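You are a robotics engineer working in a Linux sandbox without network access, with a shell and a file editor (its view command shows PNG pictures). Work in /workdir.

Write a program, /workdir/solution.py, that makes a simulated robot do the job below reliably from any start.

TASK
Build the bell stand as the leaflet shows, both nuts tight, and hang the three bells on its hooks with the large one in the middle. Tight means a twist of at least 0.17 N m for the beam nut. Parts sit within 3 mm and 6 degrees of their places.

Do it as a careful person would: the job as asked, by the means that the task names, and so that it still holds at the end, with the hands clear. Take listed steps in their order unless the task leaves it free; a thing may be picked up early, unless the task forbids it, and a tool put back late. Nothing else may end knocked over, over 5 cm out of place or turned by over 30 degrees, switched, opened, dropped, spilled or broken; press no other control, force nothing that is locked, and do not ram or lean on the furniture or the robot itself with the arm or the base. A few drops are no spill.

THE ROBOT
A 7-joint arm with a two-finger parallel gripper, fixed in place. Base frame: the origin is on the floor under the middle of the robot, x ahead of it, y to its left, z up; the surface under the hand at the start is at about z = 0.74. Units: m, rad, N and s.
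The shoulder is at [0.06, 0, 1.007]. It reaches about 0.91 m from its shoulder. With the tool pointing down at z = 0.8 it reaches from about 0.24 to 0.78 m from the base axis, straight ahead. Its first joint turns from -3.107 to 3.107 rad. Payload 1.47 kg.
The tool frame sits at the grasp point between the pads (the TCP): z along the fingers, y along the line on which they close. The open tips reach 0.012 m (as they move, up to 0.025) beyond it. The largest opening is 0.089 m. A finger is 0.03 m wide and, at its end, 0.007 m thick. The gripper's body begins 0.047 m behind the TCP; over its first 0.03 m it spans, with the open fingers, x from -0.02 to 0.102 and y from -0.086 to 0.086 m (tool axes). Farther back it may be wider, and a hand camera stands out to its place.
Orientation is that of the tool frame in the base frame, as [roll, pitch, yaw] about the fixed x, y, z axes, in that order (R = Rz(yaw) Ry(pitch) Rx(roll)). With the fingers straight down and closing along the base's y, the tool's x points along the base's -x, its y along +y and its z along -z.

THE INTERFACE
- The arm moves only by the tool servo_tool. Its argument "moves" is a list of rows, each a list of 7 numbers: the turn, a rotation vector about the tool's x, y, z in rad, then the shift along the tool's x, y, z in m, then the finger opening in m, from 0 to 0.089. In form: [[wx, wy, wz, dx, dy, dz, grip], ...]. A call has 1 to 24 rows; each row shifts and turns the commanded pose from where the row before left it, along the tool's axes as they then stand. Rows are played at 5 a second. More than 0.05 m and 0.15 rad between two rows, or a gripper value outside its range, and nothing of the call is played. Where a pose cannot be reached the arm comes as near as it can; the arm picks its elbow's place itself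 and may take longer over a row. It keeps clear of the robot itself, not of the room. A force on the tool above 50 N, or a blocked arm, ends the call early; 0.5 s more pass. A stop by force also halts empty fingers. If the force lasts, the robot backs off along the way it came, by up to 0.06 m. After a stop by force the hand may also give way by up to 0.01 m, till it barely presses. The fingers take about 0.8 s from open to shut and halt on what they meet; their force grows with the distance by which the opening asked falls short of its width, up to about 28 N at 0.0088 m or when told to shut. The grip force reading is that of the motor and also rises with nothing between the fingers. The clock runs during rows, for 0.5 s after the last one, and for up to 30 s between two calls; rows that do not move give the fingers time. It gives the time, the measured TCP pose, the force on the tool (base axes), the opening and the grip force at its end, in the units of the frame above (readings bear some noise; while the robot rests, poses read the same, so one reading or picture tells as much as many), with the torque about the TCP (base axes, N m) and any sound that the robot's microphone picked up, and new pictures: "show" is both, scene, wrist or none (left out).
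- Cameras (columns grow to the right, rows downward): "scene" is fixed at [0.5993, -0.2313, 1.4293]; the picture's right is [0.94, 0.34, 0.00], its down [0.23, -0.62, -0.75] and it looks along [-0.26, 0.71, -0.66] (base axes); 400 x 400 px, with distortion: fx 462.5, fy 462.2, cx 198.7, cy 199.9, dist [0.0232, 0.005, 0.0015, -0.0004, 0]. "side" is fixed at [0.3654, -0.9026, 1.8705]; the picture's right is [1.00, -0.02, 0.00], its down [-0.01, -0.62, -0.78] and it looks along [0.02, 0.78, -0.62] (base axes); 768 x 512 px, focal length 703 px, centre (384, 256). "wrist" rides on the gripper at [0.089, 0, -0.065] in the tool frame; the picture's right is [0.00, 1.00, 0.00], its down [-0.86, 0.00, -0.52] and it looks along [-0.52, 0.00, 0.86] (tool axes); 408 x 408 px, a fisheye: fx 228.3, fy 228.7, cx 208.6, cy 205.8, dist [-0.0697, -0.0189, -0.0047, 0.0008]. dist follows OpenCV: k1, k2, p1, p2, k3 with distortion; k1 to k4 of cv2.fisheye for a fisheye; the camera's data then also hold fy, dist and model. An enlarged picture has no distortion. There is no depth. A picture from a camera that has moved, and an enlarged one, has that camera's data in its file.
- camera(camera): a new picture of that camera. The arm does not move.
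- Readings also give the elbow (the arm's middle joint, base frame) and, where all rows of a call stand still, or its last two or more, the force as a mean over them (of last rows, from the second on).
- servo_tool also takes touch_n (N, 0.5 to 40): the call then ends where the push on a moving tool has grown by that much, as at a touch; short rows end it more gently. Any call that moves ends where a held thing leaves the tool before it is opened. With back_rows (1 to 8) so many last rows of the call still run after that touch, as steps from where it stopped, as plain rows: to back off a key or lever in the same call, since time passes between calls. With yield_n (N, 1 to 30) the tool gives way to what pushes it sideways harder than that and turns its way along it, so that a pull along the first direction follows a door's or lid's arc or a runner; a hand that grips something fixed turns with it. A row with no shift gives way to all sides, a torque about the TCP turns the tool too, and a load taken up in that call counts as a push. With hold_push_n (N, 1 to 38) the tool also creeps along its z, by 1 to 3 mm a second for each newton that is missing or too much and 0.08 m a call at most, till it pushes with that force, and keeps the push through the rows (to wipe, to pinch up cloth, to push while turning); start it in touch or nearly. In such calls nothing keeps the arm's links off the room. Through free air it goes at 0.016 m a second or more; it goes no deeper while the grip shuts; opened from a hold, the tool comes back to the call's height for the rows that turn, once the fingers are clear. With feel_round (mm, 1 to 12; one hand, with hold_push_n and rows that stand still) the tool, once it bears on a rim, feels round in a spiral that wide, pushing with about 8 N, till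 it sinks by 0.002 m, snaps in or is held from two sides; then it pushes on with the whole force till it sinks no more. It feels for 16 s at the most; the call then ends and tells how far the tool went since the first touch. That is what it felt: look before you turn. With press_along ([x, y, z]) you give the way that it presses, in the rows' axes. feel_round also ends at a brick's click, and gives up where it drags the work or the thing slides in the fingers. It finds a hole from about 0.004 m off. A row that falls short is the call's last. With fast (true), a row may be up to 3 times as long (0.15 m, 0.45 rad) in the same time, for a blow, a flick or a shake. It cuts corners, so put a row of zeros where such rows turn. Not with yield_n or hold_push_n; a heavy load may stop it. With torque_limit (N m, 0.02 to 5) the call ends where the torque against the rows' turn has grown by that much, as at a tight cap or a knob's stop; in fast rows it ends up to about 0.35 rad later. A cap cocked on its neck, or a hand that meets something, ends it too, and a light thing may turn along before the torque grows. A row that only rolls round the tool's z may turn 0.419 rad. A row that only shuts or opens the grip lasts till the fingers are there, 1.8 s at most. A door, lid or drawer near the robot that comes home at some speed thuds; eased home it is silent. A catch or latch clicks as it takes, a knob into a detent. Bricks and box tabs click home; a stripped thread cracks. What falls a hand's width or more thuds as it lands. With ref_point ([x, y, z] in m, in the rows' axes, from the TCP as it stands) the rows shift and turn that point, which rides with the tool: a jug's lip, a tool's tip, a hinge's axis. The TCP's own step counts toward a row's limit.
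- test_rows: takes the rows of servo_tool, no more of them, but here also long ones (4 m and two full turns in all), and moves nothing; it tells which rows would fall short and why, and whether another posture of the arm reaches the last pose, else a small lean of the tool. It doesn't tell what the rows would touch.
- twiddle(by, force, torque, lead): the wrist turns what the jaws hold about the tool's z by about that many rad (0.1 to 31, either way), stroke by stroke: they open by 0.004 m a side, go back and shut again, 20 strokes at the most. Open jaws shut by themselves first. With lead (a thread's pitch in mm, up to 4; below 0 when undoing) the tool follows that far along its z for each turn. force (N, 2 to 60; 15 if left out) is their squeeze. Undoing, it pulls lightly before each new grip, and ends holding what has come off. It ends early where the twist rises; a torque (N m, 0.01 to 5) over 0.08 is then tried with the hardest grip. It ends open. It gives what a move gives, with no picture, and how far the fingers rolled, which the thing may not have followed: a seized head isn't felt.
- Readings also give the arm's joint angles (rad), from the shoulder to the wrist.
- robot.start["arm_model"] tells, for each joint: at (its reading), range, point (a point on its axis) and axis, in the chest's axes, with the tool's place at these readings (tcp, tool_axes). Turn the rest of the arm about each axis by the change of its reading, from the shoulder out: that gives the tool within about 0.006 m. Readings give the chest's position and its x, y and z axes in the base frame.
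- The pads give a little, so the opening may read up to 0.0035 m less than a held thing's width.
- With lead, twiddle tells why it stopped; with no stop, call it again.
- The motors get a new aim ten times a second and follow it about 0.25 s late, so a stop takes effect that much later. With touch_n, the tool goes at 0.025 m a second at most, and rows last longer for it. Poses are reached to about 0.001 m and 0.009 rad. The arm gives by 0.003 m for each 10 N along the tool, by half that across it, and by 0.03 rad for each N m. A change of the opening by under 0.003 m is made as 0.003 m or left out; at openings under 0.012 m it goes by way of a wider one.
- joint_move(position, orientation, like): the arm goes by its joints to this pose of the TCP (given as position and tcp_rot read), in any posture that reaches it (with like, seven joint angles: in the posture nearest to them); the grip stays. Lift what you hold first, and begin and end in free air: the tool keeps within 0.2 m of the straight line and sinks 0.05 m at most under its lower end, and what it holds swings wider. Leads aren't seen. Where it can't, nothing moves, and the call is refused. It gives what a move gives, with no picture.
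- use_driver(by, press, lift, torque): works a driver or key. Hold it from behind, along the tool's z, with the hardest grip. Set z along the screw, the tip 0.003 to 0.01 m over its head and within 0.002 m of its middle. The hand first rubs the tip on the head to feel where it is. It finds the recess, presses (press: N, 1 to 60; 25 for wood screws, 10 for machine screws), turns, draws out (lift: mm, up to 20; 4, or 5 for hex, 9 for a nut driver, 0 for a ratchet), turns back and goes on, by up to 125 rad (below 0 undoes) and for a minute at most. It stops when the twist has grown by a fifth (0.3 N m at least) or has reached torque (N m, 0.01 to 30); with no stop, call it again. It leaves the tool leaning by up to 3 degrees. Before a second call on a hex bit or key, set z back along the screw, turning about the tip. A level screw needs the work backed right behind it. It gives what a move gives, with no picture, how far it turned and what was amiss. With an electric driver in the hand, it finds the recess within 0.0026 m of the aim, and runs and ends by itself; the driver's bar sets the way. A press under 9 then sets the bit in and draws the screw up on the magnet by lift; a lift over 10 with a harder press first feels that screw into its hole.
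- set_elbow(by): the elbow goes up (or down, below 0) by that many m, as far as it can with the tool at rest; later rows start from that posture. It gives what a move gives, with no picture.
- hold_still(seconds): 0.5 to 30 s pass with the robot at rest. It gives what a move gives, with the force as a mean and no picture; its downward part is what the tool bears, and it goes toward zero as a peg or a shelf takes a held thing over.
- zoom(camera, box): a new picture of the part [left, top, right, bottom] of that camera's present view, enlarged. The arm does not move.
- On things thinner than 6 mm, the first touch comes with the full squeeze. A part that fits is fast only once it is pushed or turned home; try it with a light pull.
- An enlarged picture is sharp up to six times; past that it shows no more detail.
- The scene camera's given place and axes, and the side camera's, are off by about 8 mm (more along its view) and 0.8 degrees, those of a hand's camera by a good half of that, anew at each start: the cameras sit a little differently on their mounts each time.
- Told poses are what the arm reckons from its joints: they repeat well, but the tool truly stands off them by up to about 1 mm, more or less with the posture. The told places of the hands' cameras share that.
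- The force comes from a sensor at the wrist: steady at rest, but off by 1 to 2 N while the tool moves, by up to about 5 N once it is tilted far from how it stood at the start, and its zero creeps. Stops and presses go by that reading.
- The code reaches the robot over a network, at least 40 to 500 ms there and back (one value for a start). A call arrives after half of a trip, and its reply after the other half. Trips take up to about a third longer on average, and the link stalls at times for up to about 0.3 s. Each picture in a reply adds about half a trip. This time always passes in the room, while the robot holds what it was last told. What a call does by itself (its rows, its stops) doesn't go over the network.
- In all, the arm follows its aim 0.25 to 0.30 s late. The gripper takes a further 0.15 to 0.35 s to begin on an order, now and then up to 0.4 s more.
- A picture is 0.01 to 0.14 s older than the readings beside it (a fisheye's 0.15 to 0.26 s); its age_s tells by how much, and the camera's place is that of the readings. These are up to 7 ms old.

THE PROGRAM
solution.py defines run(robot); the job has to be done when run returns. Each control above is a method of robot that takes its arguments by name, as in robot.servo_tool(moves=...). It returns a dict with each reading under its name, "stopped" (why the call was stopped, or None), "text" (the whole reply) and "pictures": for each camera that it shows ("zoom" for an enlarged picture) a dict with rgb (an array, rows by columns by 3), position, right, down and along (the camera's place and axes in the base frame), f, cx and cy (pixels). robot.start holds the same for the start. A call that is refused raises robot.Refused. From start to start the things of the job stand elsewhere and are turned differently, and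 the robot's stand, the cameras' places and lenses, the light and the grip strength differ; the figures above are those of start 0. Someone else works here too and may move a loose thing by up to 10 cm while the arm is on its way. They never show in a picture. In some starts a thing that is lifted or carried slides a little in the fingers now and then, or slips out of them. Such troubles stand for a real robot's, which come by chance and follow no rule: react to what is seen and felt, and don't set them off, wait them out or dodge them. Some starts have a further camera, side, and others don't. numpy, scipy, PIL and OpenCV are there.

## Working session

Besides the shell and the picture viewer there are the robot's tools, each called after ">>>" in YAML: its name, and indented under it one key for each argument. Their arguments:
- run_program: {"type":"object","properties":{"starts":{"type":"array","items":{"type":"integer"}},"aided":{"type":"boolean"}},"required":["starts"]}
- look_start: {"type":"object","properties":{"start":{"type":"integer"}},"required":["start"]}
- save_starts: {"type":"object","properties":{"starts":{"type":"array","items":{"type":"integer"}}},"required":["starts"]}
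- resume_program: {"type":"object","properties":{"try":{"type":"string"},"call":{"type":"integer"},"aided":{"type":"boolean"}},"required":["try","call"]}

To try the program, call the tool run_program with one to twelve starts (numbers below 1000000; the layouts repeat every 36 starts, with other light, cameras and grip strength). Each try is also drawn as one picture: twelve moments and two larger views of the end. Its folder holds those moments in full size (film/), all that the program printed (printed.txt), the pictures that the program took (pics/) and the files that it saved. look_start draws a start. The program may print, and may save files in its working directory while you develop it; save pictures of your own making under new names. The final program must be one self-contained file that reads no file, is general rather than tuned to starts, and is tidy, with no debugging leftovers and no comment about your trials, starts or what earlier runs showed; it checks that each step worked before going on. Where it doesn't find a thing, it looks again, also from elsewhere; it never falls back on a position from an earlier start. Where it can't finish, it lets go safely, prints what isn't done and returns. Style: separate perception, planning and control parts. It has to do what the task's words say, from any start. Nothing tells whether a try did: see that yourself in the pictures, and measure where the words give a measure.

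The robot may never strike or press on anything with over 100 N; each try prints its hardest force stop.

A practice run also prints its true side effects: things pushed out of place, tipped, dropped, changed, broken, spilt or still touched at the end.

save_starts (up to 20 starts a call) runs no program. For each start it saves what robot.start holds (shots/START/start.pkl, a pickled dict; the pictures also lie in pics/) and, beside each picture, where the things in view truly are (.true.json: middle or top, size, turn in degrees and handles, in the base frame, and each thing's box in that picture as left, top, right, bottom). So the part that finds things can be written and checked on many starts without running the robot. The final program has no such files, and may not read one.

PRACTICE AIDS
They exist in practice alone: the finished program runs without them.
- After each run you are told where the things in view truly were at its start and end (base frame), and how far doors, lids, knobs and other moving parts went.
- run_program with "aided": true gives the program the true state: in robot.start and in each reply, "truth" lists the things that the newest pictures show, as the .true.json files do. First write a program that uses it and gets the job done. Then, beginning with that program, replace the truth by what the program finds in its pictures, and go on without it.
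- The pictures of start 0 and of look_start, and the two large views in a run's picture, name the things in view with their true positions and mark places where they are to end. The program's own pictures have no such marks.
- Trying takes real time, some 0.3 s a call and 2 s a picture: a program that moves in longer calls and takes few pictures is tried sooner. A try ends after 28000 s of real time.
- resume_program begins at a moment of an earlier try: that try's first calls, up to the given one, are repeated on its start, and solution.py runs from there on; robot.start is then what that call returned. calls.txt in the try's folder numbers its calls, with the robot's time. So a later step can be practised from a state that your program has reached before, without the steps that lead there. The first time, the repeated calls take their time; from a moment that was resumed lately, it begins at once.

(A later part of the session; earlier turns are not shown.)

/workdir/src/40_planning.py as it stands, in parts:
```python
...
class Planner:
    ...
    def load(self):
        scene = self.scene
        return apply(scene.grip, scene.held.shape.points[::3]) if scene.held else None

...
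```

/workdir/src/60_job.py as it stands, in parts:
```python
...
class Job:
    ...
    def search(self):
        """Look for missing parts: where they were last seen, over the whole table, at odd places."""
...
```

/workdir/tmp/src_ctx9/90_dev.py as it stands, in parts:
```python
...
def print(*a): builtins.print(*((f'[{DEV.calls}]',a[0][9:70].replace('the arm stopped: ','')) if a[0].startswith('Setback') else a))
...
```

```bash
cd /workdir; cat src/40_planning.py
```

```text
# ======================================================================================
# Planning
# ======================================================================================

Grasp = namedtuple("Grasp", "grip width opening cost drag")  # grip: the part in the tool frame
Move = namedtuple("Move", "grasp goal seat cost")  # with no seat, the goal is on the table
Nudge = namedtuple("Nudge", "tool way pressing")  # where the shut fingers start, and how they go on

BACK_OFF = shift(-0.07 * Z)  # from a grasp to where the hand comes in from and leaves to
LIFT = shift(0.02 * Z)
TRAVEL_ROOM = 15 * MM
CAMERA = np.array([0.089, 0, -0.065])
# From so many degrees of tip a part rights itself when it is let go.
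SAFE_TIP = {"pillar": 0, "beam": 36, "nut": 12, "small bell": 24, "large bell": 24}
NUT_OPENING = 39 * MM
NUT_GRIP = shift((fingertip(25 * MM) + 2.5 * MM) * Z) @ spin(np.pi * Y)  # upright, on the tool's axis


def in_steps(postures):
    """The postures after the first, with more between them where a joint has far to go."""
    longest = np.array([1.2, 1, 1, 1, 1.6, 1.6, 2.4])
    return [posture for a, b in zip(postures, postures[1:])
            for posture in np.linspace(a, b, int((np.abs(b - a) / longest).max()) + 2)[1:]]


def box_gap(points, boxes):
    """The least distance between points and boxes, up to 5 cm."""
    points = points[((points > boxes.min((0, 1)) - 0.05) & (points < boxes.max((0, 1)) + 0.05)).all(1)]
    outside = np.maximum(boxes[:, 0] - points[:, None], points[:, None] - boxes[:, 1]).clip(0)
    return np.sqrt((outside ** 2).sum(2).min(initial=0.05 ** 2))


def table_room(tools, opening, table):
    """For each tool pose, the room to spare between the hand and the table."""
    heights = tools[:, 2, :3] @ hand_points(opening)[:128].T + tools[:, 2, 3:] - table
    return np.minimum(heights[:, :16].min(1) - 1 * MM, heights[:, 96:].min(1) - 5 * MM)


MAP_CELL, MAP_HALF = 5 * MM, 220
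MAP = np.moveaxis(np.mgrid[-MAP_HALF:MAP_HALF + 1, -MAP_HALF:MAP_HALF + 1, :1][..., 0], 0, -1) * MAP_CELL


def map_cells(points):
    """The indices of points in a map of the table."""
    cells = np.round(points[..., :2] / MAP_CELL).astype(int).clip(-MAP_HALF, MAP_HALF) + MAP_HALF
    return cells[..., 0], cells[..., 1]


class Room:
    """How much room the robot and its load have, beyond the least gap that each thing needs."""

    def __init__(self, scene, arm, without=None):
        self.arm, self.table, self.leaflet = arm, scene.table, leaflet_solid(scene.leaflet)
        self.leaflet_pose, self.wall, self.ground = scene.leaflet, inverse(scene.wall)[0], scene.ground
        self.stand, self.loose = (
            cKDTree(np.vstack([part.points for part in group if part is not without] + [-Z]))
            for group in (scene.stand(), scene.loose()))

    def heights(self):
        """A map of how high things stand over the table."""
        local = apply(inverse(self.leaflet_pose), MAP)
        under = (np.abs(local[..., 1]) < LEAFLET_WIDTH / 2) & (local[..., 0] < LEAFLET_DEPTH)
        heights = under * np.clip(local[..., 0] / LEAFLET_LEAN, 0, 1) * LEAFLET_HEIGHT
        points = np.vstack([self.stand.data, self.loose.data])
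        np.maximum.at(heights, map_cells(points), points[:, 2] - self.table)
        return np.where(MAP @ self.wall[:3] + self.wall[3] > 0, 1.0, heights)

    def inland(self):
        """A map of how far the table is known to reach round each point."""
        return 0.02 - self.ground.distance(MAP + self.table * Z)

    def free_map(self):
        free = (self.inland > 0) & (self.heights < 1 * MM)
        inside, outside = (cv2.distanceTransform(np.uint8(mask), cv2.DIST_L2, 5) for mask in (free, ~free))
        return (inside - outside) * MAP_CELL

    def free_round(self, points):
        """How far the bare table reaches round each point; below 0, how far off it is."""
        return self.free_map[map_cells(points)]

    def fixtures(self, points, radii=0.0):
        to_wall = -(points @ self.wall[:3] + self.wall[3])
        return (np.minimum(self.leaflet.distance(points), to_wall) - radii).min() - 6 * MM

    def for_load(self, points, seating=False):
        trees = [self.loose] if seating else [self.loose, self.stand]
        gap = min(tree.query(points, distance_upper_bound=0.05)[0].min() for tree in trees)
        return min(gap - 4 * MM, self.fixtures(points))

    def along(self, tools, joints, opening, load=None, seating=False, least=0.0):
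        """The least room at some tool poses. The load is points in the tool frame."""
        room = table_room(tools, opening, self.table).min()
        if room < least:
            return room
        room, boxes = 0.03, hand_boxes(opening)
        spheres, radii = self.arm.links(joints)
        for tool, centres in zip(tools, spheres):
            room = min(room, self.fixtures(apply(tool, hand_points(opening))),
                       self.fixtures(centres, radii), (centres[:, 2] - radii).min() - self.table)
            for tree, gap in ((self.stand, 1 * MM), (self.loose, 3 * MM)):
                room = min(room, box_gap(apply(inverse(tool), tree.data), boxes) - gap,
                           (tree.query(centres, distance_upper_bound=0.12)[0] - radii).min() - gap)
            if load is not None:
                room = min(room, self.for_load(apply(tool, load), seating))
            if room < least:
                break
        return room

    def through(self, stops, opening, load=None, seating=False):
        """The least room on straight ways through some tool poses; below 0 if out of reach."""
        tools = np.array(list(straight_way(stops, 15 * MM, 0.12)))
        joints, strain = self.arm.solve(tools)
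        if not np.isfinite(strain).all() or np.abs(np.diff(joints, axis=0)).max(initial=0) > 0.5:
            return -1.0
        return self.along(tools, joints, opening, load, seating)


def pad_on(point, bearing, lean, width, depth, aside=0.0):
    """The tool with a point between its pads, so deep behind their tips and aside along x."""
    return hand_pose(point, bearing, lean) @ shift([-aside, 0, depth - fingertip(width)])


def standing_grasps(part):
    """(tool, width, cost, drag) for a part that stands on its foot."""
    kind, yaw = part.kind, azimuth(part.pose[:3, 0])
    all_round, both_ways = np.arange(0, 360, 15) * DEG, (yaw, yaw + np.pi)
    if kind == "pillar":
        head = apply(part.pose, 0.101 * Z)
        for bearing, lean in itertools.product(all_round, np.array([0, 15, 30, 45]) * DEG):
            yield pad_on(head, bearing, lean, 19 * MM, 25 * MM), 19 * MM, 2 * lean, False
    elif kind == "nut":
        for bearing in all_round:
            yield hand_pose(part.pose[:3, 3], bearing) @ shift(-NUT_GRIP[:3, 3]), 25 * MM, 0, False
        for bearing, lean in itertools.product(all_round, np.array([25, 45]) * DEG):
            tool = hand_pose(part.pose[:3, 3], bearing, lean)
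            yield rest_tips(tool, 25 * MM, part.bottom), 25 * MM, 2, False
    elif kind in BELLS:
        ring, depth = apply(part.pose, RING_HEIGHT[kind] * Z), (14 if kind == BELLS[0] else 10) * MM
        for bearing, lean in itertools.product(both_ways, np.array([-20, -10, 10, 20, 35]) * DEG):
            tool = pad_on(ring, bearing + np.pi / 2, lean, 26 * MM, depth, 2 * MM * np.sign(lean))
            yield tool, 26 * MM, 2 * abs(lean), False
    elif kind == "beam":
        for bearing, lean in itertools.product(both_ways, np.array([0, 15, 30, 45, 55]) * DEG):
            tool = rest_tips(hand_pose(part.pose[:3, 3], bearing, lean), 4 * MM, part.pose[2, 3] + 10.5 * MM)
            yield tool, 4 * MM, 3 * lean, False
            for x in (-85 * MM, 85 * MM):
                tool = hand_pose(apply(part.pose, x * X), bearing, lean)
                yield rest_tips(tool, 18 * MM, part.bottom), 18 * MM, 1 + lean, True
            for x in (-HOOK_SPACING, 0, HOOK_SPACING):
                tool = hand_pose(apply(part.pose, [x, -35 * MM, 0]), bearing + np.pi / 2, lean)
                yield rest_tips(tool, 5 * MM, part.bottom), 5 * MM, 2 + lean + 10 * abs(x), True


def rest_tips(tool, width, floor):
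    """Shift a tool so that its pads are over where its TCP was, their tips just above a floor."""
    tips = np.array([(x, 0, fingertip(width)) for x in (-15 * MM, 15 * MM)]) @ tool[:3, :3].T
    low = tips[tips[:, 2].argmin()]
    anchor = tips.mean(0) + min(1, 2.5 * np.hypot(*tool[:2, 2])) * (low - tips.mean(0))
    return shift([-anchor[0], -anchor[1], floor + 1.5 * MM - tool[2, 3] - low[2]]) @ tool


def between_pads(points, tool, width, rim=0.0):
    """The tool's y of those points that the pads would close on, leaving out a rim of the pads."""
    x, y, z = apply(inverse(tool), points).T
    return y[(np.abs(x) < 15 * MM - rim) & (np.abs(y) < OPEN / 2) & (z < fingertip(width) - rim)]


WAISTS = {"pillar": [(0, 45, 21), (0, 68, 19), (0, 22, 21), (0, 95, 19)],  # y, z and width
          "beam": [(-22, 3, 5)], "nut": [(0, 11, 25)],
          "small bell": [(0, 18, 29)], "large bell": [(0, 22, 38)]}


def lying_grasps(part):
    """(tool, width, cost, drag) for a part on its side: across a waist or a hook, or end to end."""
    axis, points = part.pose[:3, 2], part.points
    toward_foot = azimuth(-axis)
    for rank, (y, z, width) in enumerate(np.array(WAISTS[part.kind]) * MM):
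        waist, tip = apply(part.pose, [0, y, z]), fingertip(width)
        floor = max(part.bottom, waist[2] - width / 2 - 3 * MM)
        for way, lean in itertools.product((0, np.pi), np.array([-30, -15, 0, 15, 30, 45, 60]) * DEG):
            tool = rest_tips(hand_pose(waist, toward_foot + way, lean), width, floor)
            corners = apply(inverse(part.pose) @ tool, [(x * MM, 0, tip) for x in (-15, 15)])
            if tool[:3, 2] @ axis < -0.1 and part.kind != "beam":  # keep the fingertips off its foot
                tool = shift(max(2 * MM - corners[:, 2].min(), 0) * unit(axis * (1, 1, 0))) @ tool
            for along in np.outer([0, 3, 6, 9], MM * unit(axis * (1, 1, 0))):  # and off its flare
                moved = shift(along) @ tool
                if (apply(inverse(moved), [waist, waist + 5.5 * MM * axis])[:, 2].min() < tip - 2 * MM
                        and np.ptp(between_pads(points, moved, width, -1 * MM)) < width + 4 * MM):
                    yield moved, width + 2 * MM * along.any(), 1.5 * rank + abs(lean), False
                    break
    if part.kind == "nut":
        for way, skew, lean in itertools.product((-90, 90), (0, -20, 20), (0, 20, 35, 50)):
            tool = hand_pose(part.centre, toward_foot + (way + skew) * DEG, lean * DEG)
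            yield rest_tips(tool, 34 * MM, part.bottom), 34 * MM, 2 + (lean + 4 * abs(skew)) * DEG, True


def rough_grasps(part):
    """(tool, width, cost, drag) round the middle of a part from any side, to get it into the open."""
    points, leans = part.points, np.array([-32, -18, 0, 20, 40, 55, 68]) * DEG
    middle = apply(part.pose, part.shape.points.mean(0))
    for bearing, lean, rise in itertools.product(np.arange(0, 360, 15) * DEG, leans, (0, 12 * MM)):
        tool = hand_pose(middle + 4 * MM * np.sin(lean) * heading(bearing), bearing, lean)
        lowered = rest_tips(tool, 0.03, part.bottom + rise)
        whole, inner = (between_pads(points, lowered, 0.03, rim) for rim in (0, 3 * MM))
        if len(inner) and np.ptp(inner) > (width := np.ptp(whole)) - 2 * MM and width < 0.07:
            tool = rest_tips(tool @ shift((whole.min() + width / 2) * Y), width, part.bottom + rise)
            yield from ((tool, width, 60 * width + abs(lean) + drag, drag) for drag in (False, True))


def pushes(part, way):
    """Nudges with a fingertip behind a part, the hand upright, leaning or on its side."""
    points, ahead, boxes = part.points[::3], unit(way), hand_boxes(0.0)
    middle, tips = points.mean(0), box_corners(boxes[[0, 5]]).reshape(-1, 3)
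    tips = tips[tips[:, 2] > fingertip(0) - 1 * MM]
    attitudes = [spin(lean * DEG * Y) for lean in (0, -30, 30, 60)]
    attitudes += [spin(lean * DEG * Y) @ spin(roll * DEG * Z) for lean in (35, 55) for roll in (90, -90)]
    for turn, attitude, rise in itertools.product(range(0, 360, 30), attitudes, (0, 12 * MM)):
        tool = hand_pose(middle, azimuth(way) + turn * DEG) @ attitude
        corners = apply(tool, tips)
        lowest = corners[corners[:, 2] < corners[:, 2].min() + 1 * MM].mean(0)
        tool = shift([*(middle - lowest)[:2], part.bottom + rise + 3 * MM - lowest[2]]) @ tool
        swept = apply(inverse(tool), points + np.arange(60, 0, -3)[:, None, None] * MM * ahead)
        gaps = np.maximum(boxes[[0, 5], 0].min(0) - swept, swept - boxes[[1, 6], 1].max(0)).max(2).min(1)
        behind = 60 * MM - 3 * MM * np.argmax(gaps < 3 * MM) + 3 * MM
        tool = shift(-behind * ahead) @ tool
        if gaps.min() < -2 * MM and box_gap(apply(inverse(tool), points), boxes) > 2 * MM:
            yield Nudge(tool, way + 3 * MM * ahead, False)


def rolls(part, way):
    """Nudges that roll a lying part under the fingertips, which it crosses at half their speed."""
    distance, axis = np.linalg.norm(way), part.pose[:3, 2]
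    if part.upright or distance > 0.021 or abs(axis @ way) > 0.1 * distance:
        return
    for along, turn in itertools.product(np.array([0, -0.3, 0.3]) * part.shape.radius, (0, np.pi)):
        tool = hand_pose(part.centre + along * axis - (distance - 11 * MM) * unit(way), azimuth(way) + turn)
        under = np.abs(apply(inverse(tool), part.points)[:, :2]) < (15 * MM, 7 * MM)
        tool[2, 3] = part.points[under.all(1), 2].max(initial=0) + fingertip(0)
        yield Nudge(tool, 2 * way, True)


class Planner:
    """Finds the moves that bring a part to its seat, and ways for the arm between them."""

    def __init__(self, scene, arm):
        self.scene, self.arm = scene, arm
        self.attempt = None  # the tool pose that is being tried
        self.shunned = deque(maxlen=8)  # the latest of those that led nowhere
        self.random = np.random.default_rng(0)

    def shun_attempt(self):
        if self.attempt is not None:
            self.shunned.append(self.attempt)
        self.attempt = None

    def solve(self, tools):
        """Postures and costs for tool poses. One failure makes a pose dearer, two rule it out."""
        postures, strains = self.arm.solve(tools)
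        failures = [sum(near(shunned, tool, 0.02, 20 * DEG) for shunned in self.shunned) for tool in tools]
        return postures, strains + np.take([0, 1.5, np.inf], np.array(failures, int), mode="clip")

    def next_move(self, parts, seats, joints):
        """The part to take next and the first move of its shortest route to a seat, or None."""
        for count in (1, 2, 3):
            found = []
            for part in parts:
                room = Room(self.scene, self.arm, part)
                grasps = self.grasps(part, joints)
                fitting = [seat for seat in seats if seat.kind == part.kind]
< truncated lines 273-348 >
...G) and np.linalg.norm(grasp.grip[:2, 3]) < 3 * MM
                   and grasp.width > 23 * MM)
        from_above, by_crest = grasp.grip[2, 2] < -np.cos(52 * DEG), abs(grasp.grip[1, 1]) > 0.9
        suits = {"nut": coaxial, "pillar": from_above, "beam": by_crest}.get(part.kind, True)
        if grasp.drag or not suits or not seats:
            return []
        turns = np.arange(0, 360, 15 if part.kind in ("pillar", "nut") else 180) * DEG
        options = [(self.scene.seat_pose(seat) @ spin(turn * Z), seat) for seat in seats for turn in turns]
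        goals, seats = zip(*options)
        costs = [self.hook_cost(goal, room) if part.kind == "beam" else 0.0 for goal in goals]
        return self.ranked(grasp, goals, seats, costs)

    def hook_cost(self, beam, room):
        """How hard it will be to get at the hooks of a beam that is put on this way round."""
        stops = [hand_pose(apply(beam, ring + x * X), azimuth(beam[:3, 1]) + way, lean)
                 for x in (-HOOK_SPACING, HOOK_SPACING) for way, lean in ((0, 0.2), (np.pi, -0.2))
                 for ring in RING_PATH[[0, -1]]]
        strains = self.arm.solve(stops)[1]
        cramped = [room.fixtures(apply(stop, hand_points(0.04))) < 0.02 for stop in stops]
        worst = (strains + 3 * np.array(cramped)).reshape(2, 2, 2).max(2).min(1).max()
        return 2 * min(worst, 10) + 0.5 * (beam[:3, 1] @ self.scene.leaflet[:3, 0] < 0)

    def rest_for(self, part, grasp, stand_up, anyhow):
        """The pose over the origin in which a grasp can set a part down, or None.

        If that has to be done anyhow, it may stay askew or be let go a little above the table.
        """
        start, as_it_is = part.pose, [part.tip]
        if part.tip > 170 * DEG and part is not self.scene.held:  # on its head, it has to be laid down
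            tool = start @ inverse(grasp.grip)
            start, as_it_is = spin(-np.sign(tool[2, 0]) * 20 * DEG * tool[:3, 1]) @ start, []
        if grasp.drag:
            tips = as_it_is if part.upright or not stand_up else []
        elif stand_up or part.upright:
            tips = np.arange(0, SAFE_TIP[part.kind] + 1, 12) * DEG
        else:
            tips = [part.shape.tips[1]] + as_it_is * anyhow
        for tip in tips:
            rest = Part(part.kind, tipped(start, tip))
            pose = shift([*-rest.centre[:2], self.scene.table - rest.bottom]) @ rest.pose
            lack = -min(table_room((pose @ inverse(grasp.grip))[None], opening, self.scene.table)[0]
                        for opening in (round(grasp.width, 3), grasp.opening))
            if lack < 0.03 * anyhow:
                return shift(max(lack + 0.1 * MM, 0) * Z) @ pose
        return None

    def table_moves(self, part, grasp, rest, room):
        """Moves that set a part down on the bare table: for each turn, to a few spots."""
        steps = np.arange(-14, 15) * 0.025
        spots = part.centre * (1, 1, 0) + np.array(list(itertools.product(steps, steps, [0])))
        spots = spots[room.free_round(spots) > 0.02]
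        reach = np.linalg.norm((spots - self.arm.shoulder)[:, :2], axis=1)
        spot_costs = (np.linalg.norm((spots - part.centre)[:, :2], axis=1) * (8 if grasp.drag else 3)
                      + 15 * np.maximum(np.abs(reach - 0.53) - 0.11, 0))
        rested = Part(part.kind, rest)
        askew = min(abs(rested.tip - tip) for tip in part.shape.tips[:2])
        rest_cost = (askew > 2 * DEG) * (1 + 2 * askew) + 100 * (rested.bottom - self.scene.table)
        goals, costs = [], []
        for turn in (np.arange(-60, 61, 15) if grasp.drag else np.arange(-180, 180, 30)) * DEG:
            turned = spin(turn * Z) @ rest
            free = room.free_round(spots[:, None] + apply(turned, part.shape.points[::12])).min(1)
            total = np.where(free > 0.014, spot_costs + 2.5 * np.maximum(1 - free / 0.07, 0), np.inf)
            for _ in range(4):
                if total.min(initial=np.inf) < np.inf:
                    best = total.argmin()
                    goals.append(shift(spots[best]) @ turned)
                    costs.append(total[best] + rest_cost + 0.15 * abs(turn))
                    total += 1.5 * (np.linalg.norm(spots - spots[best], axis=1) < 0.1)
                    total[best] = np.inf
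        return self.ranked(grasp, goals, [None] * len(goals), costs) if goals else []

    def pick_room(self, part, grasp, room):
        """The least room while the hand comes in to a grasp and lifts the part."""
        if box_gap(apply(grasp.grip, part.shape.points), hand_boxes(grasp.opening)) < 1 * MM:
            return -1.0
        tool = part.pose @ inverse(grasp.grip)
        return room.through([tool @ BACK_OFF, tool] + ([] if grasp.drag else [LIFT @ tool]), grasp.opening)

    def way_to_goal(self, part, move):
        """The tool's poses on the last stretch of a move."""
        tool = move.goal @ inverse(move.grasp.grip)
        if move.grasp.drag:
            start = shift(1 * MM * Z) @ part.pose @ inverse(move.grasp.grip)
            return [start, shift((start[2, 3] - tool[2, 3]) * Z) @ tool, tool]
        if move.seat:
            return [shift(offset) @ tool for offset in self.scene.way_in(move.seat)]
        return [LIFT @ tool, tool]

    def place_room(self, part, move, room):
        """The least room while the part goes to its goal and the hand leaves it."""
        grasp, stops = move.grasp, self.way_to_goal(part, move)
        load = apply(grasp.grip, part.shape.points[::3])
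        width, least = round(grasp.width, 3), np.inf
        if grasp.drag:  # the part may touch something where it starts
            share = min(0.03 / (np.linalg.norm(stops[1][:3, 3] - stops[0][:3, 3]) + 1e-6), 1)
            start, stops[0] = stops[0], blend(*stops[:2], share)
            least = room.through([start, stops[0]], width)
        least = min(least, room.through(stops, width, load, move.seat is not None))
        if least >= 0:
            least = min(least, room.through([stops[-1], stops[-1] @ BACK_OFF], grasp.opening))
        return least

    def nudge(self, part):
        """How the shut fingers can bring a part further into the open, or None."""
        room, options = Room(self.scene, self.arm, part), []
        points = part.points[::3] + 5 * MM * Z
        least, before = min(room.for_load(points), 0) - 1 * MM, room.free_round(points).mean()
        for way in map(heading, azimuth(part.pose[:3, 2]) + np.arange(0, 360, 30) * DEG):
            for distance in np.arange(1, 10) * 10 * MM:
                if room.for_load(points + distance * way) < least:
                    break
                gain = min(room.free_round(points + distance * way).mean(), 0.08) - before
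                options += [(gain - 0.1 * distance, distance * way)] * bool(gain > 2 * MM)
        for _, way in sorted(options, key=lambda option: -option[0]):
            nudges = [*pushes(part, way), *rolls(part, way)]
            ends = [shift(share * nudge.way) @ nudge.tool for share in (0, 1) for nudge in nudges]
            postures, strains = self.solve(ends) if nudges else ([], np.zeros(0))
            costs = strains.reshape(2, -1).sum(0)
            for k in np.argsort(costs)[:np.isfinite(costs).sum()]:
                stops = np.array(ends[k::len(nudges)])
                if (room.along(stops, postures[k::len(nudges)], 0.0) > 0
                        and room.through([stops[0] @ BACK_OFF, *stops], 0.0) > 0):
                    return nudges[k]
        return None

    def nut_grasp(self, nut, joints):
        """The tool's pose round a nut that is on its rod."""
        room = Room(self.scene, self.arm, nut)
        for grasp in self.grasps(nut, joints):
            if grasp.grip[2, 2] < -np.cos(2 * DEG) and self.pick_room(nut, grasp, room) > -2 * MM:
                return nut.pose @ inverse(grasp.grip)
        raise Trouble(f"the {nut.seat.name} is out of reach")

    def viewpoints(self, point, distance, joints):
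        """Poses high over the table from which the camera looks at a point, the nearest first."""
        scene, room = self.scene, Room(self.scene, self.arm)
        sight = spin(-22 * DEG * Y)[:3, 2]
        tools = np.array([hand_pose(point, bearing * DEG, lean * DEG) @ shift(-distance * sight - CAMERA)
                          for bearing in range(0, 360, 30) for lean in (-12, 5, 22, 40)])
        sights = tools[:, :3, :3] @ sight
        too_low = np.clip(0.15 - table_room(tools, OPEN, scene.table), 0, None)
        tools[:, :3, 3] += sights * (too_low / sights[:, 2])[:, None]
        postures, strains = self.arm.solve(tools)
        costs = strains + np.abs(postures - joints).max(1)
        return [tools[k] for k in np.argsort(costs) if costs[k] < np.inf
                and room.along(tools[[k]], postures[[k]], OPEN, self.load()) >= TRAVEL_ROOM
                and not room.leaflet.hides(apply(tools[k], CAMERA), point[None])[0]]

    def load(self):
        scene = self.scene
        return apply(scene.grip, scene.held.shape.points[::3]) if scene.held else None

    def low_way(self, start, goal, opening):
        """Tool poses that carry the load low over the table and well inside its edge, or None.

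        The hand has made its turn before the last third of the way, where it may have to rise.
        """
        scene, room, load = self.scene, Room(self.scene, self.arm), self.load()
        (first, last), strains = self.arm.solve([start, goal])
        if not np.isfinite(strains).all():
            return None
        shares = np.linspace(0, 1, 40)
        tools = self.arm.forward(first + np.outer(np.minimum(1.5 * shares, 1), last - first))[0]
        centre = apply(scene.grip, scene.held.shape.centre)
        tools[:, :3, 3] = -tools[:, :3, :3] @ centre
        cloud = np.array([apply(tool, np.vstack([load, hand_points(opening)])) for tool in tools])
        foot = cloud[:, :len(load), 2].min(1)
        wrists = tools[:, :3, 3] - 0.22 * tools[:, :3, 2] - self.arm.shoulder
        relief = cv2.dilate(1.07 * room.heights, cv2.getStructuringElement(cv2.MORPH_ELLIPSE, (7, 7)))
        a, b = apply(start, centre), apply(goal, centre)

        def course(vias):
            route = np.column_stack([np.interp(3 * shares, range(4), [a[k], *vias[:, k], b[k]])
                                     for k in range(3)])
            needs = (relief[map_cells(cloud + route[:, None])] - cloud[..., 2]).max(1)
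            route[:, 2] = scene.table + 12 * MM + maximum_filter1d(needs, 3)
            return np.vstack([a, route, b])

        def risk(vias):
            route = course(vias)
            steps, route = np.linalg.norm(np.diff(route, axis=0), axis=1) + 1 * MM, route[1:-1]
            fall = route[:, 2] + foot - scene.table
            edge = np.clip(1 - room.inland[map_cells(route)] / 0.1, 0, None)
            cramped = np.clip(1 - room.free_round(route) / 0.05, 0, None)
            beyond = np.clip(np.abs(np.linalg.norm(route + wrists, axis=1) - 0.49) - 0.19, 0, None)
            return (steps[1:] + steps[:-1]) @ (1 + fall / 0.02 * (1 + 2 * edge + cramped) + 200 * beyond)

        random, vias, options = np.random.default_rng(0), np.linspace(a, b, 4)[1:3], []
        for spread in (0.0, 0.12, 0.06, 0.03):
            tries = vias + spread * random.normal(size=(100 if spread else 1, 2, 3))
            vias = min([vias, *tries], key=risk)
            options.insert(0, vias)
        for vias in options:
            stops = [start]
            for point, tool in zip(course(vias)[1:-1], tools):
                if not near(stops[-1], shift(point) @ tool, 12 * MM, 0.07):
                    stops.append(shift(point) @ tool)
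            stops.append(goal)
            if min(room.through(stops[:2], opening), room.through(stops[1:], opening, load)) > -1 * MM:
                return stops[1:]
        return None

    def escapes(self, joints):
        """Chains of postures that lead from one up and away from the table."""
        tool = self.arm.forward(joints[None])[0][0]
        inward, raised = unit((self.arm.shoulder - tool[:3, 3]) * (1, 1, 0)), []
        for rise in (0.06, 0.12, 0.18):
            postures, strains = self.arm.solve([shift(rise * (Z + slope * inward)) @ tool
                                                for slope in (0, 0.4, 0.8, -0.4)])
            raised += list(postures[strains < np.inf][:1])
        home = self.arm.home_near(joints)
        chains = [[]] + [[posture] for posture in raised] + [[(joints + home) / 2], [home]]
        return chains + [[posture, home] for posture in raised[-1:]]

    def wriggle(self, joints, is_clear):
        """A chain of postures out of a tight place, by the highest of some random steps that is clear."""
        random, arm, chain = self.random, self.arm, [joints]
        while len(chain) < 8 and not is_clear([chain[-1], arm.home_near(joints)]):
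            steps = random.normal(size=(60, 7)) * random.uniform(0.03, 0.25, (60, 1)) * (arm.HIGH > 1)
            tries = np.clip(chain[-1] + steps, arm.LOW, arm.HIGH)
            tries = tries[np.argsort(-table_room(arm.forward(tries)[0], OPEN, self.scene.table))]
            chain.append(next((posture for posture in tries if is_clear([chain[-1], posture])), chain[-1]))
        return chain + [arm.home_near(joints)]

    def path(self, joints, tool, opening):
        """The postures through which joint moves take the tool clear to a pose."""
        postures, strains = self.arm.solve([tool])
        if strains[0] == np.inf:
            raise NoWay("a pose is out of reach")
        room, load, goal = Room(self.scene, self.arm), self.load(), postures[0]

        def room_at(postures, least=-1.0):
            tools = self.arm.forward(postures)[0]
            sinks = tools[:, 2, 3].min() < tools[[0, -1], 2, 3].min() - 0.03
            return -1.0 if sinks else room.along(tools, postures, opening, load, least=least)

        @functools.lru_cache(None)
        def room_between(a, b):
            count = int(np.abs(np.subtract(a, b)) @ (30, 35, 15, 25, 12, 12, 6)) + 2
            return room_at(np.linspace(a, b, count), min(most, 0))

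        def is_clear(stops, need=3 * MM):
            return all(room_between(tuple(a), tuple(b)) >= min(need, most) for a, b in zip(stops, stops[1:]))

        most = min(room_at(joints[None]), room_at(goal[None])) - 2 * MM
        options = sorted(([joints, *out, *back[::-1], goal]
                          for out, back in itertools.product(self.escapes(joints), self.escapes(goal))),
                         key=lambda stops: np.abs(np.diff(stops, axis=0)).sum() + len(stops))
        for need, stops in itertools.product([TRAVEL_ROOM, 8 * MM, 3 * MM], options):
            if is_clear(stops, need):
                return in_steps(stops)
        stops = self.wriggle(joints, is_clear) + self.wriggle(goal, is_clear)[::-1]
        if not is_clear(stops):
            raise NoWay("no clear path was found")
        return in_steps(stops)
```

```bash
cd /workdir; grep -n "twiddle" runs/030_start75/log.txt | cut -c1-260 | sed -E 's/ F .* w / w /' ; grep -E "fit (large|small) bell" runs/030_start82/log.txt | cut -c1-230 | head -30; grep -E "PLAN" runs/030_start82/log.txt | cut -c1-150
```

```text
279:[281 536s]   twiddle  {'by': 30.0, 'torque': 0.08, 'lead': 1.0} [0.331, 0.2983, 0.9087] w 0.0384 0.0 q [0.28, -0.17, 0.54, 2.37, 0.12, 0.92, 2.57] fingers rolled: 19.373 | strokes: 7
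280:[282 600s]   twiddle  {'by': 25.546047875833384, 'torque': 0.08, 'lead': 1.0} [0.3308, 0.2984, 0.9068] w 0.0384 0.0 q [0.21, -0.18, 0.61, 2.38, 0.13, 0.91, 2.75] fingers rolled: 15.882 | strokes: 6
281:[283 623s]   twiddle  {'by': 9.664047875833385, 'torque': 0.08, 'lead': 1.0} [0.3306, 0.2977, 0.9067] w 0.0381 0.0 q [0.49, -0.15, 0.34, 2.38, 0.06, 0.91, -0.45] fingers rolled: 0.698 | strokes: 2 | stopped: the tw
282:[284 654s]   twiddle  {'by': 7.0, 'torque': 0.35} [0.3311, 0.2975, 0.9076] w 0.0381 0.0 q [0.38, -0.16, 0.44, 2.38, 0.09, 0.92, 0.81] fingers rolled: 4.224 | strokes: 4 | stopped: it turns too hard, or the strokes 
283:[285 667s]   twiddle  {'by': 0.8, 'torque': 0.18} [0.3312, 0.2973, 0.9075] w 0.0384 0.0 q [0.36, -0.16, 0.46, 2.38, 0.1, 0.92, 1.0] fingers rolled: 0.017 | strokes: 2 | stopped: the twist at the wrist rose to the to
367:[362 835s]   twiddle  {'by': 30.0, 'torque': 0.08, 'lead': 1.0} [0.1484, 0.3509, 0.9108] w 0.0384 0.1 q [0.45, -0.42, 0.83, 2.49, 0.38, 0.99, 2.51] fingers rolled: 16.406 | strokes: 6
368:[363 897s]   twiddle  {'by': 28.529681346888047, 'torque': 0.08, 'lead': 1.0} [0.1487, 0.3511, 0.9088] w 0.0381 0.0 q [0.3, -0.51, 0.96, 2.49, 0.51, 1.02, 2.57] fingers rolled: 15.882 | strokes: 6
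369:[364 936s]   twiddle  {'by': 12.647681346888048, 'torque': 0.08, 'lead': 1.0} [0.1484, 0.3503, 0.908] w 0.0381 0.1 q [0.98, -0.3, 0.33, 2.52, 0.14, 0.92, 0.02] fingers rolled: 4.311 | strokes: 4 | stopped: the twis
370:[365 967s]   twiddle  {'by': 7.0, 'torque': 0.35} [0.1479, 0.3509, 0.909] w 0.0381 0.0 q [0.73, -0.35, 0.57, 2.51, 0.25, 0.94, 1.13] fingers rolled: 3.91 | strokes: 4 | stopped: it turns too hard, or the strokes sli
371:[366 981s]   twiddle  {'by': 0.8, 'torque': 0.18} [0.1482, 0.351, 0.9091] w 0.0384 0.1 q [0.68, -0.36, 0.61, 2.51, 0.27, 0.94, 1.36] fingers rolled: 0.017 | strokes: 2 | stopped: the twist at the wrist rose to the 
[337 869s] fit small bell   [  0.98 416.3 ]  moved [ 0.7 -0.9  1. ] [-0.1 -0.1  0.5] [0.5004, 0.0028, 0.77] yaw -145.0 tilt 0.1 ERR [0.4, -0.2, 0.0] true yaw 35.0 tilt 0
[343 878s] fit small bell held  [  0.9 242.1]  moved [ 0.2  0.2 -0.8] [-0.1 -0.1  0.1] [0.5003, 0.0028, 0.7909] yaw -145.2 tilt 0.3 ERR [0.3, -0.2, -0.1] true yaw 35.0 tilt 0
[353 895s] fit small bell held  [  0.96 220.8 ]  moved [ 0.1  0.  -0.1] [-0.   0.1 -0. ] [0.3533, 0.2538, 0.859] yaw -7.0 tilt 0.2 ERR [0.3, 0.8, -0.0] true yaw 173.0 tilt 0
[363 910s] fit small bell   [  1.  271.3]  moved [-0.2  0.3  0.1] [ 0.2 -0.2  0.1] [0.3469, 0.1934, 0.8472] yaw -6.9 tilt 0.3 ERR [-0.1, 1.4, 0.2] true yaw 173.0 tilt 0
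[368 915s] fit large bell   [  0.97 416.3 ]  moved [ 0.5 -0.   1. ] [-0.  -0.1 -0.3] [0.3489, -0.2902, 0.7753] yaw 17.5 tilt 0.0 ERR [-0.1, -0.2, 0.3] true yaw -162.0 tilt 0
[374 924s] fit large bell held  [  0.95 269.3 ]  moved [ 0.2 -0.  -0.4] [ 0.1 -0.2 -0.3] [0.3492, -0.2903, 0.7952] yaw 17.6 tilt 0.3 ERR [0.2, -0.3, 0.2] true yaw -162.0 tilt 0
[384 941s] fit large bell held  [  0.87 215.6 ] [0.87, 0.86, 0.86, 0.84, 0.85, 0.86, 0.85, 0.33, 0.29, 0.45, 0.17, 0.86, 0.39, 0.27, 0.49] moved [-0.3 -0.9  1.5] [ 0.5 -0.8 -2.6] [0.4085, 0.2476, 0.8512] yaw 175.3 tilt 1.4 ERR [-0
[394 956s] fit large bell   [  0.98 256.4 ]  moved [0.5 1.5 0. ] [ 0.1 -0.6  3.3] [0.4016, 0.1876, 0.8418] yaw 176.7 tilt 0.6 ERR [-0.4, 1.6, -0.2] true yaw -3.0 tilt 1
[399 961s] fit small bell   [  0.99 417.6 ]  moved [ 1.3 -0.8  1.4] [-0.1 -0.2  0. ] [0.4218, 0.0109, 0.7704] yaw -131.4 tilt 0.1 ERR [0.8, -0.1, 0.4] true yaw -132.0 tilt 0
[405 970s] fit small bell held  [  0.92 273.  ]  moved [ 0.5  0.1 -0.2] [-0.  -0.1  0.1] [0.4211, 0.0107, 0.7896] yaw -131.4 tilt 0.3 ERR [0.1, -0.3, -0.4] true yaw -132.0 tilt 0
[451 1067s] fit small bell   [  0.89 282.5 ] [0.89, 0.88, 0.89] moved [ 0.2  0.2 -0.7] [-2.2  1.2 -0. ] [0.27, 0.1121, 0.7551] yaw 162.4 tilt 98.1 ERR [0.0, 0.1, 0.1] true yaw 162.0 tilt 98
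[492 1162s] fit small bell   [  0.88 281.5 ] [0.88, 0.88, 0.88] moved [ 0.2 -0.3 -0.1] [-0.9  0.1  0.4] [0.2701, 0.1118, 0.7551] yaw 162.4 tilt 98.0 ERR [0.1, -0.2, 0.1] true yaw 162.0 tilt 98
[498 1171s] fit small bell held  [  0.73 237.8 ] [0.73, 0.74, 0.74, 0.75, 0.62, 0.51, 0.53, 0.04, 0.1, 0.13, 0.09, 0.75, 0.65, 0.42, 0.49] moved [ 0.5  0.1 -0.2] [ 0.8 -0.2  0.2] [0.2702, 0.1113, 0.7743] yaw 161.5 tilt 98.4 ERR [0
[506 1182s] fit small bell held  [  0.84 237.3 ] [0.84, 0.84, 0.84, 0.84, 0.84, 0.84, 0.83, 0.05, 0.06, 0.24, 0.08, 0.84, 0.84, 0.4, 0.83] moved [ 1.8  0.4 -0.2] [ 1.  -4.   0.9] [0.4448, -0.163, 0.7793] yaw 159.9 tilt 104.8 ERR [
[512 1191s] fit small bell held  [ 0.91 88.5 ]  moved [-0.1 -0.1  0.1] [-0.1  0.  -0.2] [0.4445, -0.1629, 0.8209] yaw 94.7 tilt 24.1 ERR [-0.5, 0.1, -1.1] true yaw -86.0 tilt 24
[518 1200s] fit small bell  BAD [  0.13 151.  ] [0.13, 0.13, 0.11] moved [-1.1 -0.9  0. ] [ 0.  -0.  -0.7] [0.4454, -0.1759, 0.7694] yaw 94.5 tilt 0.0 ERR [69.4, -22.9, 17.4] true yaw -91.0 tilt 106
[553 1274s] fit small bell   [  0.94 315.  ]  moved [ 0.3 -0.2 -0.1] [0.5 0.1 0.2] [0.3759, -0.1529, 0.7513] yaw -175.4 tilt 105.3 ERR [-0.1, 0.1, -0.7] true yaw -91.0 tilt 106
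[559 1282s] fit small bell held  [  0.77 325.  ] [0.77, 0.77, 0.77, 0.77, 0.77, 0.78, 0.79, 0.78, 0.8, 0.81, 0.23, 0.77, 0.77, 0.18, 0.24] moved [1.  0.  0.4] [-0.6  0.3 -0.4] [0.3771, -0.1528, 0.771] yaw -175.4 tilt 105.4 ERR [0.
[567 1293s] fit small bell held  [  0.78 328.  ] [0.78, 0.79, 0.78, 0.78, 0.79, 0.78, 0.78, 0.18, 0.04, 0.19, 0.05, 0.79, 0.78, 0.24, 0.21] moved [ 0.4  0.  -0.2] [-0.2  0.3 -0. ] [0.4513, -0.1519, 0.7935] yaw -6.0 tilt 24.2 ERR [
[573 1303s] fit small bell   [  0.85 283.  ] [0.85, 0.85, 0.85] moved [-4.  -7.7  0.4] [ 0.   0.  -1.1] [0.4521, -0.1493, 0.7697] yaw -5.4 tilt 0.0 ERR [0.1, 0.7, -0.3] true yaw -4.0 tilt 0
[578 1308s] fit small bell   [  0.99 404.3 ]  moved [-0.  -0.1  0.3] [ 0.1 -0.   1.4] [0.452, -0.1494, 0.77] yaw -4.0 tilt 0.1 ERR [0.0, 0.6, 0.0] true yaw -4.0 tilt 0
[584 1317s] fit small bell held  [  0.96 273.  ]  moved [-0.   0.5 -0.6] [-0.4 -0.1  0.4] [0.4517, -0.1491, 0.7898] yaw -4.3 tilt 0.1 ERR [-0.3, 0.9, -0.2] true yaw -4.0 tilt 0
[593 1331s] fit small bell held  [  0.96 229.2 ]  moved [-0.1  0.6  0.3] [-0.2 -1.1  2.8] [0.4631, 0.2399, 0.8572] yaw -9.5 tilt 1.3 ERR [0.1, 0.9, 0.2] true yaw -12.0 tilt 1
[602 1345s] fit small bell   [  0.97 274.7 ]  moved [-1.4 -0.   0.4] [ 0.3  1.5 -2.1] [0.4558, 0.1793, 0.8473] yaw -8.9 tilt 1.6 ERR [-0.2, 1.3, 0.3] true yaw -9.0 tilt 2
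[609 1350s] fit large bell   [  0.97 231.3 ]  moved [-0.3 -0.6 -0.4] [-0.   0.   0.1] [0.4016, 0.1879, 0.8414] yaw 176.6 tilt 0.5 ERR [-0.4, 1.9, -0.6] true yaw -3.0 tilt 1
[610 1350s] fit small bell   [  0.96 225.6 ]  moved [-0.  -0.5 -0.2] [0.1 0.  0.1] [0.4557, 0.1798, 0.8472] yaw -8.8 tilt 1.7 ERR [-0.3, 1.8, 0.2] true yaw -9.0 tilt 2
[611 1350s] fit small bell   [  1.  230.8]  moved [ 0.1 -0.  -0.4] [-0.  -0.1 -0.6] [0.3469, 0.1937, 0.8468] yaw -7.4 tilt 0.3 ERR [-0.1, 1.7, -0.2] true yaw 173.0 tilt 0
[69 95s] PLAN pillar [0.488 0.334 0.791]  19 lean 0 -> first pillar lean 0 cost 1.4 0.3s
[101 152s] PLAN pillar [0.402 0.362 0.791]  19 lean 0 -> second pillar lean 0 cost 2.0 0.2s
[130 196s] PLAN beam [0.632 0.385 0.761]  4 lean 0 -> beam lean 0 cost 2.3 0.1s
[162 241s] PLAN nut [0.495 0.394 0.751]  25 lean -30 -> [0.52  0.369 0.739] lean 62 cost 4.4 0.5s
[188 280s] PLAN nut [0.52  0.371 0.757]  25 lean 0 -> first nut lean 0 cost 1.8 0.2s
[239 547s] PLAN nut [ 0.288 -0.097  0.751]  25 lean -30 -> [ 0.448 -0.209  0.752] lean -30 cost 8.8 0.8s
[261 576s] PLAN nut [ 0.442 -0.197  0.752]  25 lean 30 -> [ 0.444 -0.199  0.741] lean -50 cost 6.3 0.2s
[285 608s] PLAN nut [ 0.443 -0.198  0.757]  25 lean 0 -> second nut lean 0 cost 3.2 0.1s
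[332 863s] PLAN small bell [0.5   0.004 0.769]  26 lean -10 -> second small bell lean -10 cost 2.0 0.7s
[363 910s] PLAN large bell [ 0.348 -0.29   0.774]  26 lean -10 -> large bell lean -10 cost 2.0 0.4s
[394 956s] PLAN small bell [0.421 0.012 0.769]  26 lean -10 -> first small bell lean -10 cost 2.3 0.2s
[446 1058s] PLAN small bell [0.27  0.112 0.756]  63 lean -32 -> [ 0.472 -0.172  0.767] lean -30 cost 8.6 2.1s
[487 1144s] PLAN small bell [0.27  0.112 0.755]  63 lean -32 -> [ 0.472 -0.172  0.768] lean -29 cost 8.7 2.6s
[548 1255s] PLAN small bell [ 0.376 -0.153  0.751]  31 lean 30 -> [ 0.456 -0.142  0.747] lean -51 cost 8.2 0.5s
[573 1303s] PLAN small bell [ 0.452 -0.149  0.77 ]  26 lean -10 -> first small bell lean -10 cost 2.1 0.2s
```

```bash
cd /workdir; sed -n 325,457p src/20_models.py
```

```text
    def links(self, joints):
        """Centres and radii of spheres round the forearm and the wrist."""
        tools, points, _ = self.forward(joints)
        elbow, wrist, flange = points[:, 3], points[:, 5], points[:, 6]
        centres = [elbow + share * (wrist - elbow) for share in (0.2, 0.4, 0.6, 0.8, 1)]
        centres += [flange + depth * tools[:, :3, 2] for depth in (-0.09, -0.05, -0.01)]
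        return np.stack(centres, 1), np.array([0.08, 0.075, 0.07, 0.075, 0.08, 0.058, 0.052, 0.046])


Seat = namedtuple("Seat", "name kind x")
STEPS = [[Seat("first pillar", "pillar", -ROD_OFFSET), Seat("second pillar", "pillar", ROD_OFFSET)],
         [Seat("beam", "beam", 0.0)],
         [Seat("first nut", "nut", -ROD_OFFSET), Seat("second nut", "nut", ROD_OFFSET)],
         [Seat("large bell", "large bell", 0.0), Seat("first small bell", "small bell", -HOOK_SPACING),
          Seat("second small bell", "small bell", HOOK_SPACING)]]
SEAT_HEIGHT = {"pillar": BLOCK_TOP, "beam": BLOCK_TOP + PILLAR_HEIGHT,
               "nut": BLOCK_TOP + PILLAR_HEIGHT + BEAM_HEIGHT}
RING_PATH = np.array([(0, -88, 8), (0, -37, 8), (0, -27, 3), (0, -27, -3.5)]) * MM  # beam's frame


class Scene:
    """What is known of the table and of the things on it and in the hand."""

    def __init__(self):
        self.table = 0.74
        self.leaflet = self.wall = None  # their poses
        self.ground = None  # a Solid over that part of the table where things have stood
        self.parts = []
        self.held = self.grip = None  # the part in the hand, and its pose in the tool frame
        self.last_seen = {}  # for a kind, where one of it was when it went missing

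    def first(self, kind):
        return next((part for part in self.parts if part.kind == kind), None)

    def in_seat(self, seat):
        return next((part for part in self.parts if part.seat == seat), None)

    def stand(self):
        return [part for part in self.parts if part.seat or part.kind == "base"]

    def loose(self):
        return [part for part in self.parts if part not in self.stand() and part is not self.held]

    def besides(self, part):
        return [other for other in self.parts if other not in part.members]

    def missing(self):
        return [kind for kind in KIT if sum(part.kind == kind for part in self.parts) < KIT[kind]]

    def lose(self, part):
        """Strike a part off the list of those whose places are known."""
        self.parts.remove(part)
        self.last_seen[part.kind] = part.centre

    def open_seats(self):
        """The empty seats of the first step that is not done."""
        steps = ([seat for seat in step if not self.in_seat(seat)] for step in STEPS)
        return next((seats for seats in steps if seats), [])

    def slack_nuts(self):
        return [part for part in self.stand() if part.kind == "nut" and not part.tight]

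    def undone(self):
        return ([f"tightening the {nut.seat.name}" for nut in self.slack_nuts()]
                + [f"the {seat.name}" for seat in itertools.chain(*STEPS) if not self.in_seat(seat)])

    def whole_stand(self):
        """The base and all that is built on it, as one part."""
        base, members = self.first("base"), self.stand()
        placed = [(inverse(base.pose) @ part.pose, part.shape) for part in members]
        pieces = [apply(pose, piece * MM) / MM for pose, shape in placed for piece in shape.pieces]
        points = np.vstack([apply(pose, shape.points) for pose, shape in placed])
        shape = Shape(pieces, [(0, 0, 360, 3)], skirt=base.shape.skirt, faint=SEAT_HEIGHT["beam"],
                      points=points)
        return Part("base", base.pose, shape, members)

    def move_base(self, pose):
        """Set the base's pose; what is built on it goes along."""
        change = pose @ inverse(self.first("base").pose)
        for part in self.stand():
            part.pose = change @ part.pose

    def mark_ground(self):
        corners = [(x, y * LEAFLET_WIDTH / 2, 0) for x in (0, LEAFLET_DEPTH) for y in (-1, 1)]
        points = np.vstack([apply(self.leaflet, corners)] + [part.points for part in self.parts])
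        self.ground = Solid(np.vstack([points * (1, 1, 0), points * (1, 1, 0) + 2 * Z]))

    def off_plate(self, points):
        """How far points are outside the base plate's rim, seen from above."""
        return (np.abs(apply(inverse(self.first("base").pose), points)[:, :2]) - PLATE_HALVES).max(1)

    def by_plate(self, part):
        return self.off_plate(part.points).min() < 0.01

    def landing_spots(self, kind, middle, radius):
        """The points round a place on which a thing may have come to rest."""
        steps = np.arange(-radius, radius, 4 * MM)
        spots = np.array([(x, y, self.table) for x in steps for y in steps if np.hypot(x, y) < radius])
        spots += middle * (1, 1, 0)
        spots = spots[leaflet_solid(self.leaflet).distance(spots + 0.01 * Z) > 0]
        if kind != "base":
            spots[:, 2] += PLATE_TOP * np.clip(0.5 - self.off_plate(spots) / 0.02, 0, 1)
        if kind == "nut" and self.first("beam") in self.stand():
            ledge = [(x, 0, BEAM_HEIGHT) for x in np.arange(-110, 110, 3) * MM if abs(x) > 0.06]
            spots = np.vstack([spots, apply(self.first("beam").pose, ledge)])
        return spots

    def settled(self, part):
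        """A part's pose, set level and onto the table or the plate where it is nearly so."""
        level = Part(part.kind, tipped(part.pose, 0) if part.tip < 2.5 * DEG else part.pose, part.shape)
        gap = min((floor - level.bottom for floor in (self.table, self.table + PLATE_TOP)), key=abs)
        return shift(gap * Z) @ level.pose if abs(gap) < 3 * MM else level.pose

    def is_seated(self, pose, seat):
        """Whether a part at a pose is in a seat; a nut may still be high on its thread."""
        misses = apply(pose - self.seat_pose(seat), np.outer([0.5, 1.5], SHAPES[seat.kind].centre * Z))
        if seat.kind == "nut":
            misses[:, 2] -= np.clip(misses[:, 2], 0, THREAD)
        return np.linalg.norm(misses, axis=1).max() < (6 if seat.kind in BELLS else 3.5) * MM

    def seat_pose(self, seat):
        """A part's pose in a seat, but for any turn about its own z."""
        if seat.kind in BELLS:
            ring = RING_PATH[-1] + seat.x * X
            return self.first("beam").pose @ shift(ring - RING_HEIGHT[seat.kind] * Z)
        return self.first("base").pose @ shift([seat.x, 0, SEAT_HEIGHT[seat.kind]])

    def way_in(self, seat):
        """The offsets from a seat through which its part comes in, from free air on."""
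        if seat.kind in BELLS:
            return (RING_PATH - RING_PATH[-1]) @ self.first("beam").pose[:3, :3].T
        return np.outer([ROD_TOP - SEAT_HEIGHT[seat.kind] + 22 * MM, 0], Z)
```

```bash
cd /workdir; cat > tmp/byaw.py <<'EOF'
import glob,re,pickle,sys,numpy as np
rows=[]
for r in sorted(glob.glob('runs/02[5679]_*')+glob.glob('runs/030_*')):
    fs=sorted(glob.glob(r+'/dbg/[0-9]*.pkl'))
    if not fs: continue
    _,_,st,tr=pickle.load(open(fs[-1],'rb'))
    beam=[p for k,p,s in st['parts'] if k=='beam'][0]; by=np.degrees(np.arctan2(beam[1,0],beam[0,0]))
    L=open(r+'/log.txt').read().split('\n')
    out=[]
    fits=[(i,l) for i,l in enumerate(L) if re.search(r'fit (small|large) bell  ',l) and 'BAD' not in l and 'ERR' in l]
    seen={}
    for i,l in fits:
        m=re.search(r'\[([-\d.]+), ([-\d.]+), ([-\d.]+)\] yaw ([-\d.]+) tilt ([\d.]+) ERR \[(.*?)\] true yaw ([-\d.]+) tilt (\d+)',l)
        x,y,z,yaw,tilt=map(float,m.groups()[:5]); ty=float(m.group(7))
        if z<0.83: continue
        key=round(((np.array([x,y,z])-beam[:3,3])@beam[:3,0])/0.055)
        w=lambda a:(a+90)%180-90
        seen.setdefault(key,[]).append((round(w(yaw-by),1),round(w(ty-by),1),int(m.group(8))))
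    for k,v in seen.items(): rows.append((r[5:],k,v[0][0],v[-1][0],v[-1][1],v[-1][2]))
a=np.array([x[2:] for x in rows]); print(len(a),'true rms',a[:,2].std().round(2),'meas err first',(a[:,0]-a[:,2]).std().round(2),'last',(a[:,1]-a[:,2]).std().round(2))
for x in rows:
    if abs(x[4])>2 or abs(x[2])>2 or abs(x[3])>2 or x[5]>2: print(x)
EOF
python3 tmp/byaw.py
```

```text
147 true rms 0.77 meas err first 0.4 last 0.42
('025_start15', 0, np.float64(3.1), np.float64(3.8), np.float64(4.0), 0)
('026_start36', 1, np.float64(0.4), np.float64(0.1), np.float64(0.4), 3)
('026_start39', -1, np.float64(-0.1), np.float64(0.3), np.float64(-0.1), 3)
('027_start48', 0, np.float64(-2.3), np.float64(-2.1), np.float64(-2.0), 1)
('027_start48', -1, np.float64(-0.3), np.float64(0.2), np.float64(0.0), 3)
('029_start50', 1, np.float64(-0.2), np.float64(-0.2), np.float64(-0.4), 3)
('030_start75', -1, np.float64(-5.1), np.float64(-2.5), np.float64(-4.7), 1)
('030_start82', 0, np.float64(3.5), np.float64(3.4), np.float64(3.8), 1)
('030_start82', -1, np.float64(-2.1), np.float64(-2.0), np.float64(-2.2), 2)
```

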